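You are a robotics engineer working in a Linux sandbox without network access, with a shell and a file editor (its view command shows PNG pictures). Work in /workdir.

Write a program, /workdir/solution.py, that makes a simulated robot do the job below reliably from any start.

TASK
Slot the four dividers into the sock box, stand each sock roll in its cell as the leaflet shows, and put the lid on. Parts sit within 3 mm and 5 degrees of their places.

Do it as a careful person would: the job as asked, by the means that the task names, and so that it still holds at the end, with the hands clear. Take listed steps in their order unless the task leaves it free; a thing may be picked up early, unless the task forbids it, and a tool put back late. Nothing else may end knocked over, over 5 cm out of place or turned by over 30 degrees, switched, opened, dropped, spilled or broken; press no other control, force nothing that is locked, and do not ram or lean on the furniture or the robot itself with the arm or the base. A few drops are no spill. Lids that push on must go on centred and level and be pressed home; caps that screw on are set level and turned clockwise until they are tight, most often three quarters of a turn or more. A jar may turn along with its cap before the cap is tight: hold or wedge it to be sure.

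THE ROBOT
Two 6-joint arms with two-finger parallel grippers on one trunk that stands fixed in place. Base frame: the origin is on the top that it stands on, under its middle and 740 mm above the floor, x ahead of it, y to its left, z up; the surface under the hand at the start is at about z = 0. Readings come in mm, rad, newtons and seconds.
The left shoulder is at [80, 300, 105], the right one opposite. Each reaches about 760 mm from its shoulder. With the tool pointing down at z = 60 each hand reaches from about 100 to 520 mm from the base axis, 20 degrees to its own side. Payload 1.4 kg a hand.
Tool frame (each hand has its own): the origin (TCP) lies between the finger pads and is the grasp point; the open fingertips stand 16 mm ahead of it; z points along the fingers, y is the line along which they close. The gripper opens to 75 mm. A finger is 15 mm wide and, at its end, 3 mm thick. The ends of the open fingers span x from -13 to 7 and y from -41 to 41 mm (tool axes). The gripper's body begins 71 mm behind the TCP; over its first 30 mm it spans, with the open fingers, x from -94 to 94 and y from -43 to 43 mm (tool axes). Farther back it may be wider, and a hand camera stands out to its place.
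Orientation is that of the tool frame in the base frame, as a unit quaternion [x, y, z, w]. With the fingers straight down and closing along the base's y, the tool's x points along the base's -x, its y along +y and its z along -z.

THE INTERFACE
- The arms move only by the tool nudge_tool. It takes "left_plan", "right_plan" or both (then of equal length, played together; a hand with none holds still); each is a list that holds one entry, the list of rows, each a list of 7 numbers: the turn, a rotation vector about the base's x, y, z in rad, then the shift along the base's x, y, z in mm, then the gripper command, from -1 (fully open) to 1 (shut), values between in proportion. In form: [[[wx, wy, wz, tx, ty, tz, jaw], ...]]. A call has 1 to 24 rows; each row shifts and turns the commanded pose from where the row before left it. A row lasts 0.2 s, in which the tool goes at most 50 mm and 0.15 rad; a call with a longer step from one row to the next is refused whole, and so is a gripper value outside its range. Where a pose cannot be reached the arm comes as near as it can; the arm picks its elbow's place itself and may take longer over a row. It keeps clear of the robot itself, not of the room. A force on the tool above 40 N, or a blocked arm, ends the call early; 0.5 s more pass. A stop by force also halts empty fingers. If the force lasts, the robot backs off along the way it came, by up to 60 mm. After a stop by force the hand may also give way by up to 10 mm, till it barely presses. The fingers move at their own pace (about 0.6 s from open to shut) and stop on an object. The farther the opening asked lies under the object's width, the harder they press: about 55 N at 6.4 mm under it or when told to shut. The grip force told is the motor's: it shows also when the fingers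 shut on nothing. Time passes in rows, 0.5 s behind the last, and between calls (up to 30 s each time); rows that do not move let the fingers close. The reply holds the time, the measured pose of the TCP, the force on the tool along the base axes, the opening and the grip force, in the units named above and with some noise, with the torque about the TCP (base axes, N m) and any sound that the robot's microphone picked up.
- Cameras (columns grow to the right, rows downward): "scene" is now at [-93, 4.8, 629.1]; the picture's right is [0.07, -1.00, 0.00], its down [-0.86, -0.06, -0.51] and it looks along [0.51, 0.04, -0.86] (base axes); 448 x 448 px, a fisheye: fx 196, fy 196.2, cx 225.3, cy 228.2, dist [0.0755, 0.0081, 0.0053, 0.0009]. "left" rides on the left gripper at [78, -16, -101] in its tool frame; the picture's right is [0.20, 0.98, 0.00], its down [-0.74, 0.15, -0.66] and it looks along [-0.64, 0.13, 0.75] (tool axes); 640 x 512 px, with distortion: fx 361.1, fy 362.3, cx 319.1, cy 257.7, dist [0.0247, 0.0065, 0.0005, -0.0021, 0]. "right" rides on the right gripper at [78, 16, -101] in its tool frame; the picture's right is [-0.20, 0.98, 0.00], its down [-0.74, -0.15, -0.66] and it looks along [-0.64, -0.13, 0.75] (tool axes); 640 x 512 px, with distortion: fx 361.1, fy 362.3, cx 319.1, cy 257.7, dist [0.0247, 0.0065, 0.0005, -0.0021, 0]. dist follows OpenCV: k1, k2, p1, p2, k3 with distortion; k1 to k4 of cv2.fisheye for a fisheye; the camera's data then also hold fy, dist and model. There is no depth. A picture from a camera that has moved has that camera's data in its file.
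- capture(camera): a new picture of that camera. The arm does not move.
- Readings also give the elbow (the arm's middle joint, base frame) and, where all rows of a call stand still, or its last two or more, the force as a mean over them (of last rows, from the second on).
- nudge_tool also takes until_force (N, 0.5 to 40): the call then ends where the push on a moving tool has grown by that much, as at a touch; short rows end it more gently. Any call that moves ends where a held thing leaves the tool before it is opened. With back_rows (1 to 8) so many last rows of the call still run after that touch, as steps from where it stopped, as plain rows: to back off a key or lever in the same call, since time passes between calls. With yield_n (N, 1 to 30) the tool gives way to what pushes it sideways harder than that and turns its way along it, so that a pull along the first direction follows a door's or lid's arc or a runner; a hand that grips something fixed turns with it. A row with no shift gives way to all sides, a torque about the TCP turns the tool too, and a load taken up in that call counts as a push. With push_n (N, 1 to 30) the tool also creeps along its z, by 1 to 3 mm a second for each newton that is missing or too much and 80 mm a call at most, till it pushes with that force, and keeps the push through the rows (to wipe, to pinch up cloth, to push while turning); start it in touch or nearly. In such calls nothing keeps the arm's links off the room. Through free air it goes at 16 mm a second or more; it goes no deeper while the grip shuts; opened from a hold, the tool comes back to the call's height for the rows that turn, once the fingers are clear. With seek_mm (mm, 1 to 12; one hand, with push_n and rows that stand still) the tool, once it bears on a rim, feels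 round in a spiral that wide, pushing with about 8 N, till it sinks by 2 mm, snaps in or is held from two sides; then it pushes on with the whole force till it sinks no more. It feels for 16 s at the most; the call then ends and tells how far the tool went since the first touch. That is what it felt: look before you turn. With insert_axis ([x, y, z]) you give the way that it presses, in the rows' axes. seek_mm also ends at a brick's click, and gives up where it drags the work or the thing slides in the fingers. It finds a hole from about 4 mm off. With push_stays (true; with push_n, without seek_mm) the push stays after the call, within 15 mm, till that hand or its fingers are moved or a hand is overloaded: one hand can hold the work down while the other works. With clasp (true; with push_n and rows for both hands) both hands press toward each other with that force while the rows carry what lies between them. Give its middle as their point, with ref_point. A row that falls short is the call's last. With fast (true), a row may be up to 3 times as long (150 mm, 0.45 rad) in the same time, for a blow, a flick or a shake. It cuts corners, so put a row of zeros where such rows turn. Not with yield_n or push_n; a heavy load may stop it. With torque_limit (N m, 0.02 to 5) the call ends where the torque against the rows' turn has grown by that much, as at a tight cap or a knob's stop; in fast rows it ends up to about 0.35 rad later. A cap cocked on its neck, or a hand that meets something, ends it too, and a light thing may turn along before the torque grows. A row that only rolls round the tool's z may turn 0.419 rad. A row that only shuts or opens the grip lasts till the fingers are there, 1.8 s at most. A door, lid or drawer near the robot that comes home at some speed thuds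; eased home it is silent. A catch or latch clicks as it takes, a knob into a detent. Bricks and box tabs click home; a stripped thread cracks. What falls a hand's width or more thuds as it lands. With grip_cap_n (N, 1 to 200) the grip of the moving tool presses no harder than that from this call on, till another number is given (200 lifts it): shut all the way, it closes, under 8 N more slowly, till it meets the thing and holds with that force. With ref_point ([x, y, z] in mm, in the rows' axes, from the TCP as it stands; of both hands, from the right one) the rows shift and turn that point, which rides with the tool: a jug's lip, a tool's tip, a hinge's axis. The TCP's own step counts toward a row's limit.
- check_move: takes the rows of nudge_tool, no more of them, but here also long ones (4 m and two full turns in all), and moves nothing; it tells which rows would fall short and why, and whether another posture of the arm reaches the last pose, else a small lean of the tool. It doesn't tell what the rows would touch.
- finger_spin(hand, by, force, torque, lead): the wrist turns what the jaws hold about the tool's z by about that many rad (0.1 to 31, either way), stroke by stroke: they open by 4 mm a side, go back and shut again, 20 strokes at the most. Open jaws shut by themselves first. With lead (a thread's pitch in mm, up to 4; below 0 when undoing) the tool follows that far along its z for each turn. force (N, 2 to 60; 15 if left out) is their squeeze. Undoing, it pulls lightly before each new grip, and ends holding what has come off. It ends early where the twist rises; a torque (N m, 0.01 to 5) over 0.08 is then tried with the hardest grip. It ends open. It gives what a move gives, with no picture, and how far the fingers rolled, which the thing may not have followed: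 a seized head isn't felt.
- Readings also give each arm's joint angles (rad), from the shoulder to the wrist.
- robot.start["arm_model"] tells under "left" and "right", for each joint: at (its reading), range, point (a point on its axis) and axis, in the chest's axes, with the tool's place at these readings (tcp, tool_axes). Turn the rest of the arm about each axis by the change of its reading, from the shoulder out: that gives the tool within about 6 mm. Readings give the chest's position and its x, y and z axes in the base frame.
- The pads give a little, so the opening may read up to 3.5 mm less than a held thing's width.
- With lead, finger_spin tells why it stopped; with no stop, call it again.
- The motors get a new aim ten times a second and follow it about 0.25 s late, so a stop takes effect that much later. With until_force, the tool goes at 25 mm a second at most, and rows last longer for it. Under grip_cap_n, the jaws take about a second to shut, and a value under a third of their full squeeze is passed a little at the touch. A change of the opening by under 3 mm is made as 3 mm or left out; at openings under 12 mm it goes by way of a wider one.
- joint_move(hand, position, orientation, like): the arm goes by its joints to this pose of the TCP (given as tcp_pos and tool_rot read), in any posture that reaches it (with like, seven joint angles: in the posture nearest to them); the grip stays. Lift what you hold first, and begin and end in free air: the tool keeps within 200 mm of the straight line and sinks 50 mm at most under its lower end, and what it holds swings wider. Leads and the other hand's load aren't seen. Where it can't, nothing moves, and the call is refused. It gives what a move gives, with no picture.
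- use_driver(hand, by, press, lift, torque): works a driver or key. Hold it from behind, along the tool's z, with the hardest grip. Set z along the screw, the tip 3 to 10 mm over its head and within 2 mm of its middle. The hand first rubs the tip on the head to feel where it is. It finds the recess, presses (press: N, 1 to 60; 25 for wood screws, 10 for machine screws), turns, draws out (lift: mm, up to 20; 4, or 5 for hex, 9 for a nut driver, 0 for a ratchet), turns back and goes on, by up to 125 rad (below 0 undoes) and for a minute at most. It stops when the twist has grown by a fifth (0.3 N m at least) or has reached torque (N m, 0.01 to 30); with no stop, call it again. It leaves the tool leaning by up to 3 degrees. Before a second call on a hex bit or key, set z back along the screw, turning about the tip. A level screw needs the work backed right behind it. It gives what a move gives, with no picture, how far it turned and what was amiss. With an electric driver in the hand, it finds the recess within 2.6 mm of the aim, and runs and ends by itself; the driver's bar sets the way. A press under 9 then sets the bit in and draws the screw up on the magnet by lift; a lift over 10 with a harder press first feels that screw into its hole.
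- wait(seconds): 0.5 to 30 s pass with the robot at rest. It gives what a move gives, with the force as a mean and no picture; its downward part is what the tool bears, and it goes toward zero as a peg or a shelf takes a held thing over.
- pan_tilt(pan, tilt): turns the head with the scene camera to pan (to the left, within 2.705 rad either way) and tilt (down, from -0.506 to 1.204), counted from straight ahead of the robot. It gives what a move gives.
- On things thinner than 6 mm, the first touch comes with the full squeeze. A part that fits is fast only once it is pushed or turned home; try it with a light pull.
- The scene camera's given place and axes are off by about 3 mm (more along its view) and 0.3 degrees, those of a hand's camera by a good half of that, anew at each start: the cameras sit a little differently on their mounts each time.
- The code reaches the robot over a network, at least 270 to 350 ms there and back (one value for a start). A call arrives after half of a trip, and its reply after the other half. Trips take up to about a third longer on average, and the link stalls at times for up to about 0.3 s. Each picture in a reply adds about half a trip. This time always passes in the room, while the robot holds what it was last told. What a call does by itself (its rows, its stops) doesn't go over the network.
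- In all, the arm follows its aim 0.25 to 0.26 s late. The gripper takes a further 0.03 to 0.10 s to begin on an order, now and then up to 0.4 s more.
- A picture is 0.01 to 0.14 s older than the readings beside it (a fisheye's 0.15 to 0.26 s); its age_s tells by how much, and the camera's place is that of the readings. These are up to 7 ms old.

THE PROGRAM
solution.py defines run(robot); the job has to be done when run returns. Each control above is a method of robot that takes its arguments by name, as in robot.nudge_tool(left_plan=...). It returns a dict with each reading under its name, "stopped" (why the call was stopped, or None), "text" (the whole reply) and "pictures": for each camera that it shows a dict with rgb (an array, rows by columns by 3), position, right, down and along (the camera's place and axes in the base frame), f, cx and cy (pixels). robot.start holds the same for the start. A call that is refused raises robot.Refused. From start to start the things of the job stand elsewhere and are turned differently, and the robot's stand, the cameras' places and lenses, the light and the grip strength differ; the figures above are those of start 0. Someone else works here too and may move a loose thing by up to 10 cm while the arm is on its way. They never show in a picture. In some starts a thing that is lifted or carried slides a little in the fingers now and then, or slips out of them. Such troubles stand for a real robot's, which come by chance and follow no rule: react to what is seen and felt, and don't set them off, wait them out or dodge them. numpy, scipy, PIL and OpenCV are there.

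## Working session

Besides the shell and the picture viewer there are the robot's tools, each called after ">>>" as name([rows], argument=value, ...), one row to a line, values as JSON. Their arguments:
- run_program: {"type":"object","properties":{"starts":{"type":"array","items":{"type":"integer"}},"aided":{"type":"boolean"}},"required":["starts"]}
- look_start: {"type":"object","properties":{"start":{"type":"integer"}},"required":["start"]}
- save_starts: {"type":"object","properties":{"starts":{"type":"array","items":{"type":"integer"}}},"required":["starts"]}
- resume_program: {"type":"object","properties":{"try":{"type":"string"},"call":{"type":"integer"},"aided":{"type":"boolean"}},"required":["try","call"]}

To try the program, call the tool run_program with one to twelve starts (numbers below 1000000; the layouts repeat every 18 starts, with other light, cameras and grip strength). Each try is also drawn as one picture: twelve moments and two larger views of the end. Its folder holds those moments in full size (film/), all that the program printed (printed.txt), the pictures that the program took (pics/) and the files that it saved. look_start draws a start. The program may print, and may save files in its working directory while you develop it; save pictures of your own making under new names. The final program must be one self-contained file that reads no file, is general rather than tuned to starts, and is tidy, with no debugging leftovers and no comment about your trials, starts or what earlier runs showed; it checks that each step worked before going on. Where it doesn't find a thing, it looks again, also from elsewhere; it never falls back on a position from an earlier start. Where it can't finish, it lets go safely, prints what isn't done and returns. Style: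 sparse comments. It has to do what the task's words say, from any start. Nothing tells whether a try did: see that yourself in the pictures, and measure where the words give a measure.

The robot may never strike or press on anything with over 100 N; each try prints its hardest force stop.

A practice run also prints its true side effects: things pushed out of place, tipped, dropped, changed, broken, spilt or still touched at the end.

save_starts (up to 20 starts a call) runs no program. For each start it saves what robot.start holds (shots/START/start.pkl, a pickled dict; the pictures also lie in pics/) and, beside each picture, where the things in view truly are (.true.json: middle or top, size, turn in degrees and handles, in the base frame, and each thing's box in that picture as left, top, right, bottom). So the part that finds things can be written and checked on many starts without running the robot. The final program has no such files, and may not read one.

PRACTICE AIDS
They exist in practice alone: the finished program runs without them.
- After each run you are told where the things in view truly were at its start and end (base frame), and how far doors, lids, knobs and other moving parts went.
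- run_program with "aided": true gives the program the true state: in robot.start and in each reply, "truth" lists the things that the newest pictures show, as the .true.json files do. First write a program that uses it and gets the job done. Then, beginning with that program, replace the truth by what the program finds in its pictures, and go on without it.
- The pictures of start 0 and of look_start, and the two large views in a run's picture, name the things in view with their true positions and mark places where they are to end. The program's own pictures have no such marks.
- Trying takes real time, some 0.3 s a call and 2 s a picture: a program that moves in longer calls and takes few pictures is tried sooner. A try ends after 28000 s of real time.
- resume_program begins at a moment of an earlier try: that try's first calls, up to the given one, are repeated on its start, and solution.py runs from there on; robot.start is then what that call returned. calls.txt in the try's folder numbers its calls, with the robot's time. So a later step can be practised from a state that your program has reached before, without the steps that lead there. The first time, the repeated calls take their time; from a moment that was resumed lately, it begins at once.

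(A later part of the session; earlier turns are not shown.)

```bash
cd /workdir && sed -n 420,700p src/f_job.py; cat src/z_run.py
```

```text
        part.T = fit.T
        return part.astray(fit.T, T) < 4

    def take_lying(self, arm, part):
        """Grasps a divider by its long edges, where the fingertips come down on the least wood."""
        A, along = adjoint(frame(Z * TALL / 2)), part.T[:3, 0] * (part.T[:3, 0] @ (part.T[:3, 3] - arm.kin.base))
        view = self.view(arm, apply(part.T, Z * TALL / 2), np.arctan2(*along[1::-1]), 330, 30)
        if (fit := Fit(view, face_edges(part.name), part.T, A @ spread([6, 1, 1], [2, 2, 6]) @ A.T, 25)).share > 0.6:
            part.T = fit.T
        places = grid(np.linspace(8 - part.half, part.half - 8, 31), [0, np.pi], [0, 15, -15])
        poses = [tool_at(apply(part.T, [x, 0, TALL / 2]), yaw_of(part.T) + yaw, lean * DEG) @ frame([2, 0, -14]) for x, yaw, lean in places]
        wood, free = view.sample(view.wood, np.array([apply(T, grid([-26, -16, -6, 4, 14], [-40, -32, 32, 40], [16])) for T in poses]))
        cost = self.rate(arm, [shifted(T, Z * 12) for T in poses], 15, self.solids(arm, part), 68.0) + self.vary(len(poses))
        cost += 250 * np.sqrt(np.where(free, wood, 0.1).mean(1)) + np.abs(places) @ [0.1, 0, 1]
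        if cost.min() == np.inf:
            raise Trouble(f'no grasp on the {part}')
        T, arm.opening = poses[cost.argmin()], 68.0
        part.T = part.T @ upright([0, 0, 0], np.pi * (places[cost.argmin(), 0] > 0))
        self.travel(arm, arm.way_up(T, 80)[-1])
        self.approach(arm, shifted(T, Z * 12), 68.0)
        T = shifted(T, Z * arm.sink(T, np.arange(9, -15, -2), 3.5))
        self.close(arm, part, inv(part.T) @ T, TALL)
        arm.glide(shifted(arm.pose(), Z * 20), 8, 0)
        arm.rise()

    def hand_over(self, giver, T, G):
        """Holds a divider out near T, where the other hand grasps it at G."""
        taker, part, ready = self.other(giver), giver.held, G @ frame([30, 0, -60])
        options = np.array([T @ frame(R=rot(X * roll * DEG)) for roll in range(-20, 21, 4)])
        q = giver.solve(options @ inv(giver.hold))
        margins = [giver.kin.margin(q)] + [taker.kin.margin(taker.solve(options @ end)) for end in (ready, G)]
        self.travel(giver, q[np.min(margins, 0).argmax()])
        part.T, taker.opening = giver.pose() @ giver.hold, 50.0
        taker.travel(taker.solve([part.T @ ready])[0], self.solids(taker))
        view = self.look(taker)
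        view.free = view.bare
        if (fit := fit_along(view, divider_edges(part.name, True), part.T, spread(1.5, 5))).share > 0.6:
            part.T = fit.T
        taker.glide(part.T @ G)
        taker.settle(part.T @ G, near=0.8, turn=0.008)
        self.close(taker, part, G, part.width)
        giver.grip(giver.width + 22)
        giver.held = None
        giver.glide(giver.pose() @ frame(-Z * 40))

    def stand_up(self, part):
        """The left hand picks up a lying divider; the right one takes it by an end, turns it upright and gives it back."""
        if not (self.left.held or self.right.held):
            self.calibrate(self.right)
            self.take_lying(self.left, part)
        if self.left.held:
            self.hand_over(self.left, MEET_FLAT @ laid(-np.sign(self.left.hold[2, 1])), frame([part.half - 12, 0, TALL / 2], rot(-Y * np.pi / 2) @ rot(Z * np.pi)))
        flip = upright([0, 0, 0], np.pi * (part.taken[0, 3] > 0))
        part.seat, part.taken = part.seat @ flip, flip @ part.taken
        self.hand_over(self.right, MEET_UPRIGHT, part.taken)
        part.lying = False

    # ---- rolls

    def name_rolls(self):
        """Names the loose rolls by their tones, and returns the names that are left over."""
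        rolls, names = self.loose(Roll), [name for name in SOCKS if not any(part.seat is not None and part.name == name for part in self.parts)]
        cost = np.array([tone_gap(np.median(roll.tones, 0) + 0.1 * X, name) for roll in rolls for name in names]).reshape(len(rolls), len(names))
        for roll in rolls:
            roll.name = None
        for i, j in zip(*linear_sum_assignment(np.minimum(cost, 5) ** 2)):
            rolls[i].name = names[j] if cost[i, j] < 4 and cost[i, j] < cost[i].min() + 1.2 else None
        return set(names) - {roll.name for roll in rolls}

    def find_rolls(self):
        """Looks at the likeliest places till every roll has been seen clearly."""
        far, arm = np.linalg.norm(GROUND - self.left.kin.base, axis=2) > 620, self.left
        far |= (MAP < [70 if self.setbacks % 2 == 0 else 400, 0]).all(-1)
        for _ in range(40):
            missing, unsure = self.name_rolls(), [roll for roll in self.loose(Roll) if roll.score < 0.33]
            if missing and self.unseen.any():
                k, unsure = np.where(self.unseen, self.hints + 0.2 * (far == (arm is self.right)), -9).argmax(), []
            elif unsure:
                k = np.linalg.norm(GROUND - unsure[0].T[:3, 3], axis=2).argmin()
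            else:
                return
            P, arm = GROUND.reshape(-1, 3)[k], self.arms[int(far.flat[k])]
            self.unseen &= np.linalg.norm(GROUND - P, axis=2) > 40
            self.calibrate(arm)
            with suppress(NoView):
                self.view(arm, P + Z * ROLL_H, dist=240, angle=27)
            self.replace([roll for roll in unsure[:1] if roll.score < 0.33])

    def pick_roll(self, name, T):
        self.find_rolls()
        return next((roll for roll in self.loose(Roll) if roll.name == name), None)

    def stands(self, arm, roll):
        T = self.box @ roll.seat
        view = self.view(arm, apply(self.box, roll.seat[:3, 3] * [0.7, 0.7, 0] + Z * (FLOOR + ROLL_H)), dist=230, need_box=True)
        found = spirals(view, shifted(T, Z * ROLL_H), 25)
        if not found:
            raise Trouble(f'the {roll} is not seen in its cell')
        roll.T = frame(found[0][0] - Z * ROLL_H, T[:3, :3])
        if not roll.checked:
            arm.centre(0.4 * np.clip((roll.T - T)[:3, 3] @ (T @ roll.taken)[:3, 1], -2, 2))
        return np.linalg.norm((roll.T - T)[:3, 3]) < (2.1 if roll.checked else 1.6)

    # ---- lid

    def pick_lid(self, name, T):
        for lid in self.loose(Lid):
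            for _ in range(4):
                self.locate(lid, self.view(self.left, apply(lid.T, Z * LID_TOP), dist=330, angle=25))
                if self.choose(self.left, lid, T)[1] is not None:
                    break
                self.drag(self.left, lid)
            return lid

    def drag(self, arm, lid):
        """Pulls the lid nearer, with the shut fingers hooked behind a corner of its frame."""
        def tool(p, twirl):
            out = (p - arm.kin.base) * [1, 1, 0]
            lean = np.clip(np.linalg.norm(out) - 430, 0, 225) / 4.5 * DEG
            return tool_at(p, np.arctan2(out[1], out[0]), lean) @ upright(-Z * (16 + 4 * lean), twirl)

        pulls, solids = [], self.solids(arm, lid)
        for corner in apply(lid.T, level(grid([1, -1], [1, -1]) * (BOX - LID_BAR - 3), LID_TOP)):
            ahead = unit((corner - lid.T[:3, 3]) * [1, 1, 0])
            for heading, length in grid(np.arange(-60, 61, 10) * DEG, np.arange(30, 151, 20)):
                b = corner + length * rot(Z * heading) @ ahead
                T = upright(b, heading - 2 * np.arctan(np.tan(heading / 2) * np.exp(-length / 290))) @ frame(-corner) @ lid.T
                if min(solid.gap(apply(T, lid.balls[:, :3])).min() for solid in solids + [post(self.rack, 65, 20)]) > 15:
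                    pulls.append((max(np.linalg.norm(T[:3, 3] - arm.kin.base), 600) + length / 10, corner - 14 * ahead, b, T))
        for _, a, b, T in sorted(pulls, key=lambda pull: pull[0]):
            for twirl in np.array([0, 45, -45, 90, -90]) * DEG:
                q = arm.solve([tool(p, twirl) for p in np.linspace(a, b, 9)])
                if arm.kin.margin(q).min() > 0.06 and arm.gaps(q, solids + lid.solids()[1:], 0.0)[:, 0].min() > 10:
                    way = arm.way_up(tool(a + Z * 12, twirl), 70)
                    self.travel(arm, way[-1])
                    arm.grip(0.0)
                    arm.follow(way[-2::-1], 15)
                    arm.settle(arm.pose(way[0]), near=1.5, turn=0.012)
                    depth = arm.sink(tool(a, twirl), np.arange(10, -18, -2), 3) - 4
                    for p in np.linspace(a, b, 17)[1:]:
                        arm.glide(tool(p + Z * depth, twirl), 4, 0)
                    lid.T = T
                    return arm.rise()
        raise Trouble('the lid is out of reach')

    def cover(self, arm, end):
        """Lowers the held lid centred and level, and presses it home."""
        def tool(height):
            return shifted(end, Z * height) @ inv(arm.hold)

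        arm.rise(100)
        self.travel(arm, arm.solve([tool(35)])[0])
        arm.hold = self.in_hand(arm, lid_edges, spread(2, [1, 1, 2]))
        arm.glide(tool(30), 10)
        self.look(arm, need_box=True)
        arm.glide(tool(14), 8)
        arm.hold = self.in_hand(arm, lid_edges, spread(1.5, 1))
        arm.settle(tool(9), arm.hold[:3, 3], 0.5, 0.004, 8)
        arm.sink(tool(0), [7, 5.5, 4, 2.5, 1], 7)
        for d in [*ring(3, 0, 6), X * 3]:
            arm.glide(shifted(tool(0), d), 3, 0)
        left = arm.sink(tool(0), np.arange(-1, -14, -2), 7)
        arm.glide(tool(left), 3, 0)
        self.release(arm)

    def covers(self, arm, lid):
        T = self.box @ lid.seat
        fit = Fit(self.view(arm, apply(T, Z * LID_TOP)), lid_edges, T, spread(2, 6), 45)
        if fit.share < 0.65:
            raise Trouble('the lid is not seen on the box')
        lid.T = fit.T
        off = untwist(inv(T) @ fit.T)
        return np.linalg.norm(off[:3]) < 0.9 * DEG and np.linalg.norm(off[3:5]) < 5 and off[5] < 0.8

    # ---- steps and setbacks

    def by_box(self, part):
        return block(self.box, BOX, RIM).gap(apply(part.T, part.balls[:, :3])).min() < 0

    def landings(self, arm, part):
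        """Frames in which two views show a lid or a divider below the place where it slipped out, the best first."""
        T, lid = part.fallen, isinstance(part, Lid)
        out = T[:3, 3] - arm.kin.base
        yaw = np.arctan2(*(out if lid else T[:3, 1] * (T[:3, 1] @ out))[1::-1])
        views = [self.view(arm, apply(T, Z * 45), yaw + turn * DEG, dist + 60 * lid + 30 * ((self.setbacks - 1) % 3), 22) for turn, dist in ((-30, 290), (30, 320))]
        model, tip = lid_edges if lid else divider_edges(part.name, True), np.cross(Z, unit((T - self.box)[:3, 3]))
        ground = FLOOR if self.by_box(part) and not lid else part.origin[2, 3]
        guesses = [frame(T[:3, 3] + Z * max(z, ground), rot(tip * tilt * DEG) @ T[:3, :3]) for z, tilt in part.landings * 12]
        pairs = [fit_twice(views, model, guess @ twist(self.rng.multivariate_normal(np.zeros(6), part.scatter)), part.scatter) for guess in guesses]
        pairs = [(a, b) for a, b in pairs if min(a.share, b.share) > 0.6] + ([] if lid else find_lying(views, part.name, T[:3, 3]))
        return [b.T for a, b in sorted(pairs, key=lambda pair: -pair[0].hits - pair[1].hits) if a.hits + b.hits > 200]

    def trace(self, arm, part):
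        """Finds a part that has slipped out. One that isn't seen is searched for afresh, unless it may be lying across the box."""
        if roll := isinstance(part, Roll):
            T = shifted(part.fallen, Z * (FLOOR + ROLL_H))
            found = [frame(p - Z * ROLL_H, T[:3, :3]) for p, _, tone in spirals(self.view(arm, T[:3, 3], dist=230), T, 60) if tone_gap(tone, part.name) < 4]
        else:
            found = self.landings(arm, part)
        for T in found:
            if all(np.linalg.norm((other.T - T)[:3, 3]) > 15 for other in self.parts if other is not part and other.width == part.width):
                part.T, part.lying = T, T[2, 2] < 0.5
                return
        if roll or self.setbacks > 1 and not self.by_box(part):
            self.replace([part])
        raise Trouble(f'the {part} has slipped out and is not seen')

    def retake(self, arm, part):
        G = self.choose(arm, part, self.box @ part.seat)[1]
        G = part.taken if G is None else G
        self.hover(arm, part, G)
        self.grasp(arm, part, G)

    def assemble(self, kind, name, place):
        """Brings a part to its place in the box, and sets it anew till it is seen to sit there."""
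        pick, put, sits = {Divider: (self.pick_divider, self.slot, self.slotted), Roll: (self.pick_roll, self.carry, self.stands),
                           Lid: (self.pick_lid, self.cover, self.covers)}[kind]
        arm, part = self.left, self.seated(place)
        self.calibrate(arm)
        if not part:
            if not (part := pick(name, self.box @ place)):
                raise Trouble(f'the {kind(name, place)} was not found')
            part.seat, part.opening = inv(self.box) @ self.take(arm, part, self.box @ place), min(part.opening, 58.0)
        if part.fallen is not None:
            self.trace(arm, part)
            if not part.lying:
                self.retake(arm, part)
        if part.lying:
            self.stand_up(part)
        for _ in range(7):
            if arm.held:
                put(arm, self.box @ part.seat)
            if not arm.held:
                if sits(arm, part):
                    part.checked = True
                    return
                self.retake(arm, part)
        raise Trouble(f'the {part} does not go into its place')

    def recover(self, arm, keep):
        """Lifts the hand. What it holds is put back, unless it is on its way to the box and is to be kept."""
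        arm.read(self.robot.wait(seconds=1))
        part = arm.held
        if arm.dropped():
            arm.held, part.T = None, levelled(arm.pose() @ arm.hold)
            part.fallen = part.T
            if part.seat is None or isinstance(part, Roll) and not self.by_box(part):
                self.replace([part])
        self.lift(arm)
        if arm.held and not part.lying and (part.seat is None or not keep):
            part.seat = None
            self.carry(arm, part.origin)

    def attempt(self, step, *args):
        """Tries a step, after each setback with a new look over the table; tells whether it worked."""
        for setbacks in range(6):
            self.setbacks = setbacks
            try:
                if setbacks:
                    for arm in self.arms:
                        self.recover(arm, setbacks < 3)
                    self.survey()
                step(*args)
                return True
            except Exception as trouble:
                self.complain(trouble)
        return False

    def complain(self, trouble):
        print(f'Setback: {trouble}')

    def withdraw(self, arm):
        with suppress(Exception):
            self.recover(arm, False)
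        with suppress(Exception):
            if arm.held:
                arm.sink(arm.pose(), np.arange(-4, -240, -4), 3)
                self.release(arm)
            self.park(arm)


def run(robot):
    job = Job(robot)
    if job.attempt(job.read_leaflet):
        rolls = [(Roll, name, cell) for name, cell in zip(job.plan, CELLS)]
        for step in SLOTS + rolls + rolls + [COVER]:
            if not job.attempt(job.assemble, *step):
                part = job.seated(step[2])
                if not part or part.fallen is not None or job.left.held or job.right.held:
                    break
    for arm in job.arms:
        job.withdraw(arm)
    undone = [str(kind(name, place)) for kind, name, place in SLOTS + [(Roll, *r) for r in zip(job.plan or SOCKS, CELLS)] + [COVER]
              if not (job.seated(place) and job.seated(place).checked)]
    print('Not done: ' + ', '.join(undone) if undone else 'The box is filled and shut.')
```

```bash
cd /workdir && cat src/a_geom.py src/e_things.py; cat mk.sh dev/r1.py dev/dbg.py
```

```text
"""Assembles the sock organiser: dividers, sock rolls, lid. Lengths are in mm, angles in rad."""
from contextlib import suppress

import cv2
import numpy as np
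from scipy.ndimage import map_coordinates, maximum_filter, uniform_filter1d
from scipy.optimize import linear_sum_assignment
from scipy.signal import fftconvolve
from scipy.spatial.transform import Rotation as Rot

DEG = np.pi / 180
X, Y, Z = np.eye(3)
DOWN = np.diag([-1.0, 1.0, -1.0])

# The product's measures. The box's x runs from its label to its back, a divider's x along it.
BOX, WALL, RIM, FLOOR = np.array([116.0, 137.0]), 7.0, 80.0, 6.0
PITCH = np.array([74.0, 88.0])
LENGTH, THICK, TALL, CHAMFER = {'long': 258.0, 'short': 216.0}, {'long': 4.0, 'short': 3.5}, 48.0, 3.0
ROLL_R, ROLL_H, SPIRAL = 24.0, 64.0, 8.4
LID_BAR, LID_TOP, LID_PLUG, KNOB_R, KNOB_TOP = 19.0, 11.0, 5.0, 14.0, 35.0
SHEET, SHEET_LEAN, PANEL = np.array([420.0, 297.0]), 28.5 * DEG, np.array([0, -151.3, 64.5])


class Trouble(Exception):
    """A step did not work out."""


# ---------------------------------------------------------------- geometry

def unit(v):
    v = np.asarray(v, float)
    return v / (np.linalg.norm(v, axis=-1, keepdims=True) + 1e-12)


def rot(v):
    return Rot.from_rotvec(v).as_matrix()


def rotvec(R):
    return Rot.from_matrix(R).as_rotvec()


def frame(p=(0, 0, 0), R=None):
    T = np.eye(4)
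    T[:3, 3] = p
    if R is not None:
        T[:3, :3] = R
    return T


def upright(p, yaw=0.0):
    return frame(p, rot(Z * yaw))


def yaw_of(T):
    return np.arctan2(T[1, 0], T[0, 0])


def wrap(a, period=2 * np.pi):
    return (a + period / 2) % period - period / 2


def inv(T):
    return frame(-T[:3, :3].T @ T[:3, 3], T[:3, :3].T)


def apply(T, P):
    return np.asarray(P, float) @ T[:3, :3].T + T[:3, 3]


def shifted(T, d):
    return frame(T[:3, 3] + d, T[:3, :3])


def twist(d):
    return frame(d[3:], rot(d[:3]))


def untwist(T):
    return np.r_[rotvec(T[:3, :3]), T[:3, 3]]


def adjoint(T):
    """Carries a twist from the frame T into the frame in which T is given."""
    A = np.kron(np.eye(2), T[:3, :3])
    A[3:, :3] = np.cross(T[:3, 3], T[:3, :3].T).T
    return A


def spread(turn, shift):
    """Covariance of a twist, from deviations in degrees and mm."""
    return np.diag(np.r_[np.ones(3) * turn * DEG, np.ones(3) * shift] ** 2)


def tool_at(p, yaw, lean=0.0):
    """Fingers down with the camera looking along yaw; lean tips them that way."""
    return frame(p, rot(Z * yaw) @ rot(-Y * lean) @ DOWN)


def grid(*axes):
    return np.stack(np.meshgrid(*axes, indexing='ij'), -1).reshape(-1, len(axes)).astype(float)


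def ring(radius, z, n=16):
    a = np.arange(n) * 2 * np.pi / n
    return np.c_[radius * np.cos(a), radius * np.sin(a), np.full(n, z)]


class Kinematics:
    JOINTS = [0, 1, 3, 4, 5, 6]

    def __init__(self, model, chest):
        self.home = np.array(model['at'])[self.JOINTS]
        self.low, self.high = np.array(model['range'])[self.JOINTS].T
        self.point = np.array(model['point'])[self.JOINTS] + chest
        self.axis = unit(np.array(model['axis'])[self.JOINTS])
        self.tool = frame(model['tcp'] + chest, Rot.from_matrix(np.array(model['tool_axes']).T).as_matrix())
        self.base = self.point[0] * [1, 1, 0]
        self.cross = np.array([np.cross(a, np.eye(3)).T for a in self.axis])

    def chain(self, q):
        """Tool frames, joint points and joint axes for rows of joint angles."""
        d = np.atleast_2d(q) - self.home
        T = np.tile(np.eye(4), (len(d), 1, 1))
        points, axes = [], []
        for j, K in enumerate(self.cross):
            points.append(T[:, :3, :3] @ self.point[j] + T[:, :3, 3])
            axes.append(T[:, :3, :3] @ self.axis[j])
            step = np.tile(np.eye(4), (len(d), 1, 1))
            step[:, :3, :3] += np.sin(d[:, j, None, None]) * K + (1 - np.cos(d[:, j, None, None])) * (K @ K)
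            step[:, :3, 3] = self.point[j] - step[:, :3, :3] @ self.point[j]
            T = T @ step
        return T @ self.tool, np.stack(points, 1), np.stack(axes, 1)

    def pose(self, q):
        return self.chain(q)[0][0]

    def jacobian(self, q):
        """Twist of the tool in its own frame for each joint."""
        T, P, A = (a[0] for a in self.chain(q))
        return np.c_[A @ T[:3, :3], np.cross(A, T[:3, 3] - P) @ T[:3, :3]].T

    def solve(self, goals):
        """Joint angles for each tool frame; NaN where there are none."""
        goals = np.asarray(goals).reshape(-1, 4, 4)
        wrist = goals[:, :3, :3] @ apply(inv(self.tool), self.point[5]) + goals[:, :3, 3] - self.base
        ahead = self.tool[:3, 3] - self.base
        q = np.tile(self.home, (len(goals), 1))
        q[:, 0] += self.axis[0, 2] * (np.arctan2(wrist[:, 1], wrist[:, 0]) - np.arctan2(ahead[1], ahead[0]))
        T, _, A = self.chain(q)
        q[:, 5] += np.arctan2((np.cross(T[:, :3, 1], goals[:, :3, 1]) * A[:, 5]).sum(1), (T[:, :3, 1] * goals[:, :3, 1]).sum(1))
        for _ in range(25):
            T, P, A = self.chain(q)
            e = np.c_[rotvec(goals[:, :3, :3] @ T[:, :3, :3].transpose(0, 2, 1)), (goals - T)[:, :3, 3] / 200]
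            if np.abs(e).max() < 2e-5:
                break
            J = np.concatenate([A, np.cross(A, T[:, None, :3, 3] - P) / 200], 2)
            dq = np.linalg.solve(J @ J.transpose(0, 2, 1) + 1e-3 * np.eye(6), J @ e[..., None])[..., 0]
            q += dq * np.minimum(1, 0.4 / (np.abs(dq).max(1, keepdims=True) + 1e-9))
        q[:, 5] = wrap(q[:, 5])
        q[np.abs(e).max(1) > 1e-3] = np.nan
        return q

    def margin(self, q):
        """Least angle to a joint's end or to the stretched elbow."""
        m = np.minimum(q - self.low - [0, 0, 0.3, 0, 0, 0], self.high - q).min(-1)
        return np.where(np.isnan(m), -9.0, m)


# ---------------------------------------------------------------- the parts

PAD = frame([2, 0, -5])  # the tool's frame from the middle of its pads


def border(T, bar, height):
    """The four sides of a frame as big as the box."""
    return [block(T @ frame(u * (a - bar / 2)), np.abs(u * bar / 2 + t * b)[:2], height) for u, t, a, b in sides(BOX)]


class Part:
    """A part at the frame T. Once it is in the box, seat is the frame in the box's at which it belongs."""
    lift, symmetry, lying = 90, 2, False

    def __init__(self, name, T):
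        self.name, self.T, self.seat, self.checked, self.fallen = name, T, None, False, None

    def __str__(self):
        return f'{self.name} {type(self).__name__.lower()}'

    def turned(self, T):
        return [T @ upright([0, 0, 0], 2 * np.pi * k / self.symmetry) for k in range(self.symmetry if self.seat is None else 1)]


class Divider(Part):
    width, opening, leans, slid = 4.0, 15.0, range(0, 31, 5), False
    landings, scatter = [(0, 0), (30, 0), (FLOOR + TALL, 0), (RIM, 0)], spread([0.3, 0.5, 3], [7, 7, 0.5])

    def __init__(self, kind, T):
        super().__init__(kind, T)
        self.half, self.edges = LENGTH[kind] / 2, divider_edges(kind)
        self.balls = np.c_[grid(np.linspace(3 - self.half, self.half - 3, 15), [0], [3, TALL - 3]), np.full(30, 3)]

    def solids(self):
        return [block(self.T, [self.half, self.width / 2], TALL)]

    def astray(self, T, goal):
        """How far off its ends are at T."""
        return np.abs(apply(T - goal, np.outer([-1, 1], X * self.half))).max()

    def grasps(self, lean, final):
        """Costs and frames of the tool. For the final move, the camera has to see the end behind the fingers."""
        ends = (60, 48, 42, 36) if final else self.half + np.array([0, -30, 30])
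        return [(abs(end - ends[0]) / 5, upright([0, 0, 0], yaw) @ tool_at([end - self.half, 0, TALL - 14], 0, lean) @ PAD)
                for yaw in (0, np.pi) for end in ends]


class Roll(Part):
    width, opening, leans, symmetry = 2 * ROLL_R, 62.0, [*range(0, 56, 5), -5, -10], 24
    balls = np.r_[np.c_[ring(ROLL_R - 4, 4, 8), np.full(8, 4)], [[0, 0, ROLL_H / 2, ROLL_R]]]
    tones, score = (), 0.0

    def solids(self):
        return [block(self.T, [0, 0], ROLL_H, ROLL_R)]

    def grasps(self, lean, final):
        return [(cost, tool_at([0, 0, ROLL_H - depth], yaw, lean) @ PAD) for cost, depth in ((0, 15), (20, 6)) for yaw in np.arange(0, 360, 15) * DEG]


class Lid(Part):
    width, opening, leans, lift = 2 * KNOB_R, 54.0, range(0, 46, 5), 30
    balls = np.c_[outline(BOX - 5, 5, 25), np.full(len(outline(BOX - 5, 5, 25)), 6)]
    edges = staticmethod(lid_edges)
    landings, scatter = [(0, 0), (20, 6), (45, 20), (RIM, 0), (RIM, 4)], spread([2, 2, 3], [22, 22, 3])

    def solids(self):
        return [block(self.T, BOX, LID_TOP), block(self.T, [0, 0], KNOB_TOP, KNOB_R)]

    def grasps(self, lean, final):
        return [(0, tool_at([0, 0, KNOB_TOP - 6], yaw, lean) @ PAD) for yaw in np.arange(0, 360, 10) * DEG]
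#!/bin/bash
cd /workdir; cat src/[a-y]_*.py dev/rec.py dev/dbg.py "$@" > solution.py; python3 -m py_compile solution.py

def run(robot):
    robot = Recorder(robot)
    opt = eval(open('/workdir/dev/opt.txt').read())
    dice = np.random.default_rng(int(np.sum(robot.start['pictures']['scene']['rgb'])) if robot.start['pictures'].get('scene') else 0)
    if opt.get('resume'):
        job, S = _restore(opt['resume'], robot); first = opt.get('step', S.get('step'))
        for a in job.arms: a.read(robot.start)
        for p in job.parts: p.__dict__.setdefault('fallen', None)
        if 'trouble' in opt['resume']:
            job.setbacks = 1
            for a in job.arms: job.recover(a, True)
            job.survey()
    else: job, first = Job(robot), -1
    if first >= 0 or job.attempt(job.read_leaflet):
        log(job.plan)
        rolls = [(Roll, name, cell) for name, cell in zip(job.plan, CELLS)]
        for k, step in enumerate(SLOTS + rolls + rolls + [COVER]):
            if k >= first and k in opt.get('steps', range(99)):
                checkpoint(job, k)
                if k in opt.get('drops', ()): _DROP['rows'] = int(dice.integers(*{Divider: (40, 75), Roll: (8, 45), Lid: (8, 36)}[step[0]]))
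                if not job.attempt(job.assemble, *step) and (job.left.held or job.right.held or not job.seated(step[2]) or job.seated(step[2]).fallen is not None): log('GIVEN UP'); print('GIVEN UP', k); break
    checkpoint(job, 99)
    for arm in job.arms: job.withdraw(arm)
    print('checked', sum(p.checked for p in job.parts), 'calls', robot._n); _draw()


import sys as _sys, copy as _copy, traceback as _tb
np.set_printoptions(precision=1, suppress=True, linewidth=220)
_os.makedirs('dbg', exist_ok=True)
_LOG = open('log.txt', 'w')
def log(*a):
    print(*a, file=_LOG); _LOG.flush()
def _where(k=2):
    f, out = _sys._getframe(k), []
    while f is not None:
        if f.f_code.co_name in ('slot', 'slotted', 'stands', 'cover', 'covers', 'take', 'calibrate', 'read_leaflet', 'find_dividers', 'find_rolls', 'carry', 'drag', 'pick_lid', 'recover', 'lift', 'grasp', 'relay', 'withdraw', 'rescue', 'trace', 'landings', 'take_lying', 'hand_over', 'retake'): out.append('%s:%d' % (f.f_code.co_name, f.f_lineno))
        f = f.f_back
    return '/'.join(out[::-1])
def _dump(job, name, light=False, **extra):
    def plain(o, drop=()): return {k: v for k, v in o.__dict__.items() if k not in ('robot', 'edges', 'kin', 'held', 'arms', 'parts', 'left', 'right', 'fixtures', 'fix', 'stand') + drop}
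    S = dict(job=plain(job, ('top', 'hints', 'unseen') if light else ()), things=[(type(t).__name__, plain(t)) for t in job.parts], fixtures=[s.__dict__ for s in job.fixtures],
             arms=[(plain(a, ('reply',) if light else ()), a.kin.__dict__, job.parts.index(a.held) if a.held in job.parts else None) for a in job.arms], **extra)
    try: _pickle.dump(S, open(name, 'wb'))
    except Exception as e: log('DUMP FAILED', e)
def _restore(name, robot):
    S = _pickle.load(open(name, 'rb'))
    def make(c, d):
        o = c.__new__(c); o.__dict__.update(d); return o
    job = make(Job, S['job']); job.robot = robot; job.fixtures = [make(Solid, d) for d in S['fixtures']]
    job.parts = [make(globals()[c], d) for c, d in S['things']]
    for t in job.parts:
        if isinstance(t, Divider): t.edges = Divider(t.name, t.T).edges
    job.arms = []
    for d, k, h in S['arms']:
        a = make(Arm, d); a.kin = make(Kinematics, k); a.robot = robot; a.stand = [post(a.kin.base, 61, 120), block(frame(a.kin.base - Y * 50 * a.side), [45, 61], 48)]; a.__dict__.setdefault("barred", []); a.held = None if h is None else job.parts[h]; job.arms.append(a)
    job.left, job.right = job.arms
    return job, S
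_views = []
_U = np.array([DEG] * 3 + [1] * 3)
def _draw():
    while _views:
        n, tag, v = _views.pop(0)
        im = (255 * (np.clip(v.rgb[..., ::-1], 0, 255) / 255) ** 0.8).astype(np.uint8).copy()
        for k, f in enumerate(getattr(v, 'fits', [])):
            if hasattr(f, 'uv'):
                for u, hh, vv in zip(f.uv, f.hit, f.free):
                    if vv: cv2.circle(im, tuple(int(x) for x in u.round()), 1, ((0, 255, 0) if f.model is box_edges else (255, 255, 0)) if hh else (0, 0, 255), -1)
        for r in getattr(v, 'rolls', []): cv2.circle(im, tuple(int(x) for x in v.project(r.T[:3, 3] + Z * ROLL_H)), 3, (255, 0, 255), -1)
        cv2.putText(im, '%d %s' % (n, tag), (5, 500), 0, 0.6, (255, 255, 255), 2)
        cv2.imwrite('dbg/%03d.jpg' % n, im)
_fit = Fit.__init__
def _dbg_fit(f, view, model, *a, **k):
    _fit(f, view, model, *a, **k); f.model = model
    view.__dict__.setdefault('fits', []).append(f)
    if _QUIET: view.fits.pop()
    elif model is not box_edges and not view.fisheye:
        log('     fit %s: hits %d share %.2f strain %.1f d' % (_where(), f.hits, f.share, f.strain), getattr(f, 'd', np.zeros(6)) / _U, 'sd', np.sqrt(np.diag(f.C)) / _U)
Fit.__init__ = _dbg_fit
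_look, _alook = Job.look, Arm.look
def _dbg_alook(self, *a):
    self._v = v = _alook(self, *a); return v
def _dbg_look(self, arm, *a, **k):
    _draw()
    n, tag = self.robot._n + 1, _where()
    _dump(self, 'dbg/%03d.pkl' % n, True, tag=tag, hand=arm.name)
    before = arm.pose()
    Arm.look = _dbg_alook
    try: return _look(self, arm, *a, **k)
    finally:
        v = arm.__dict__.pop('_v', None)
        if v:
            _views.append((n, tag, v)); f = (getattr(v, 'fits', None) or [None])[0]
            log('%3d %-5s %-30s' % (n, arm.name, tag), 'box %s hits %3d share %.2f strain %4.1f' % ('ok' if f.good else '--', f.hits, f.share, f.strain) if f else '', 'moved', (arm.pose() - before)[:3, 3], 'tcp', arm.pose()[:3, 3], 'w %.1f' % arm.width, 'rolls', len(self.loose(Roll)))
Job.look = _dbg_look
_settle = Arm.settle
def _dbg_settle(self, goal, *a, **k):
    n = self.robot._n; e0 = untwist(inv(self.pose()) @ goal)
    _settle(self, goal, *a, **k)
    log('     settle %s calls %d from' % (_where(), self.robot._n - n), e0 / _U, 'to', untwist(inv(self.pose()) @ goal) / _U, 'F', self.force)
Arm.settle = _dbg_settle
_glide = Arm.glide
def _dbg_glide(self, goal, *a, **k):
    _glide(self, goal, *a, **k)
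    log('     glide %d %s z %.1f left' % (self.robot._n, _where(), goal[2, 3]), untwist(inv(self.pose()) @ goal) / _U, 'F', self.force)
Arm.glide = _dbg_glide
_sink = Arm.sink
def _dbg_sink(self, *a, **k):
    r = _sink(self, *a, **k); log('     sink %s left %.1f' % (_where(), r), 'F', self.force); return r
Arm.sink = _dbg_sink
_choose = Job.choose
def _dbg_choose(self, arm, thing, *a, **k):
    t0 = _time.process_time(); r = _choose(self, arm, thing, *a, **k)
    if r[1] is None: log('     choose', arm.name, thing, thing.T[:3, 3], 'none')
    else:
        def yl(T): return '(yaw %.0f lean %.0f)' % (np.arctan2(-T[0, 1], T[1, 1]) / DEG, np.arccos(np.clip(-T[2, 2], -1, 1)) / DEG)
        log('     choose', arm.name, thing, thing.T[:3, 3], 'cost %.0f' % r[0], r[1][:3, 3], yl(thing.T @ r[1]), yl(r[2] @ r[1]), 't %.1f' % (_time.process_time() - t0))
    return r
Job.choose = _dbg_choose
def _wrap_check(name):
    f = getattr(Job, name)
    def g(self, arm, part):
        r = f(self, arm, part); e = untwist(inv(self.box @ part.seat) @ part.T) / _U
        log('CHECK', self.robot._n, part, r, (part.T - self.box @ part.seat)[:3, 3], e[:3]); return r
    setattr(Job, name, g)
for _n in ('slotted', 'stands', 'covers'): _wrap_check(_n)
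_complain = Job.complain
def _dbg_complain(self, t):
    _complain(self, t); _draw(); _dump(self, 'dbg/trouble_%03d.pkl_' % self.robot._n)
    log('TROUBLE', self.robot._n, repr(t), '/'.join('%s:%d' % (f.name, f.lineno) for f in _tb.extract_tb(t.__traceback__) if 'dbg' not in f.name))
Job.complain = _dbg_complain
def checkpoint(job, step):
    _draw(); _dump(job, 'cp_%03d.pkl' % job.robot._n, step=step); log('CHECKPOINT call', job.robot._n, 'step', step, 'cpu %.0f' % _time.process_time())
_search = Arm.search
def _dbg_search(self, a, b, free):
    t0 = _time.process_time()
    try: r = None; r = _search(self, a, b, free); return r
    finally: log('SEARCH', _where(), self.name, a, b, 'vias', r and len(r), 'cpu %.1f' % (_time.process_time() - t0))
Arm.search = _dbg_search
_QUIET = []
_trace = Job.trace
def _dbg_trace(self, arm, part):
    t0, T0 = _time.process_time(), part.T
    _view = Job.view
    def view(*a, **k):
        _QUIET.clear(); v = _view(*a, **k); _QUIET.append(1); return v
    Job.view = view
    try: _trace(self, arm, part)
    finally:
        Job.view = _view; _QUIET.clear()
        name = {'Lid': 'lid', 'Divider': part.name + ' divider', 'Roll': part.name + ' sock'}[type(part).__name__]
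        true = [(t['centre'], t['yaw'], t['tilt']) for t in arm.reply.get('truth') or [] if name in t['name']]
        half = {'Lid': 17.5, 'Divider': 24, 'Roll': 32}[type(part).__name__]
        log('TRACE', self.robot._n, part, 'from', T0[:3, 3], '%.0f' % (yaw_of(T0) / DEG), 'to', apply(part.T, Z * half), 'yaw %.1f tilt %.1f' % (yaw_of(part.T) / DEG, np.arccos(min(part.T[2, 2], 1)) / DEG), 'true', true, 'cpu %.1f' % (_time.process_time() - t0))
Job.trace = _dbg_trace
_DROP = dict(rows=None)
_send = Arm.send
def _dbg_send(self, aims):
    if not self.held or _DROP['rows'] is None or self.opening > 0: return _send(self, aims)
    j = _DROP['rows']; _DROP['rows'] -= len(aims)
    if j >= len(aims): return _send(self, aims)
    _DROP['rows'] = None
    rows = []
    for k, T in enumerate(self.kin.chain(aims[:j + 3])[0]):
        turn, shift = rotvec(T[:3, :3] @ self.sent[:3, :3].T).round(4), (T - self.sent)[:3, 3].round(1)
        self.sent = frame(self.sent[:3, 3] + shift, rot(turn) @ self.sent[:3, :3])
        rows.append([*turn.tolist(), *shift.tolist(), float(1 - (self.held.width + 14) * (k >= j) / 37.5)])
    self.aim = aims[:j + 3][-1]
    rows += [[0] * 6 + rows[-1][6:]] * 3 + [[0] * 6 + [1]] * 5
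    for part in (rows[:-20], rows[-20:]):
        for i in range(0, len(part), 24): self.read(self.robot.nudge_tool(**{self.name + '_plan': [part[i:i + 24]]}))
    log('DROP', self.robot._n, self.held, _where(), 'w', self.width, 'step %.0f' % np.linalg.norm(rows[min(j, len(rows) - 1)][3:6]), (self.pose() @ self.hold)[:3, 3])
    raise Trouble('forced drop')
Arm.send = _dbg_send
```

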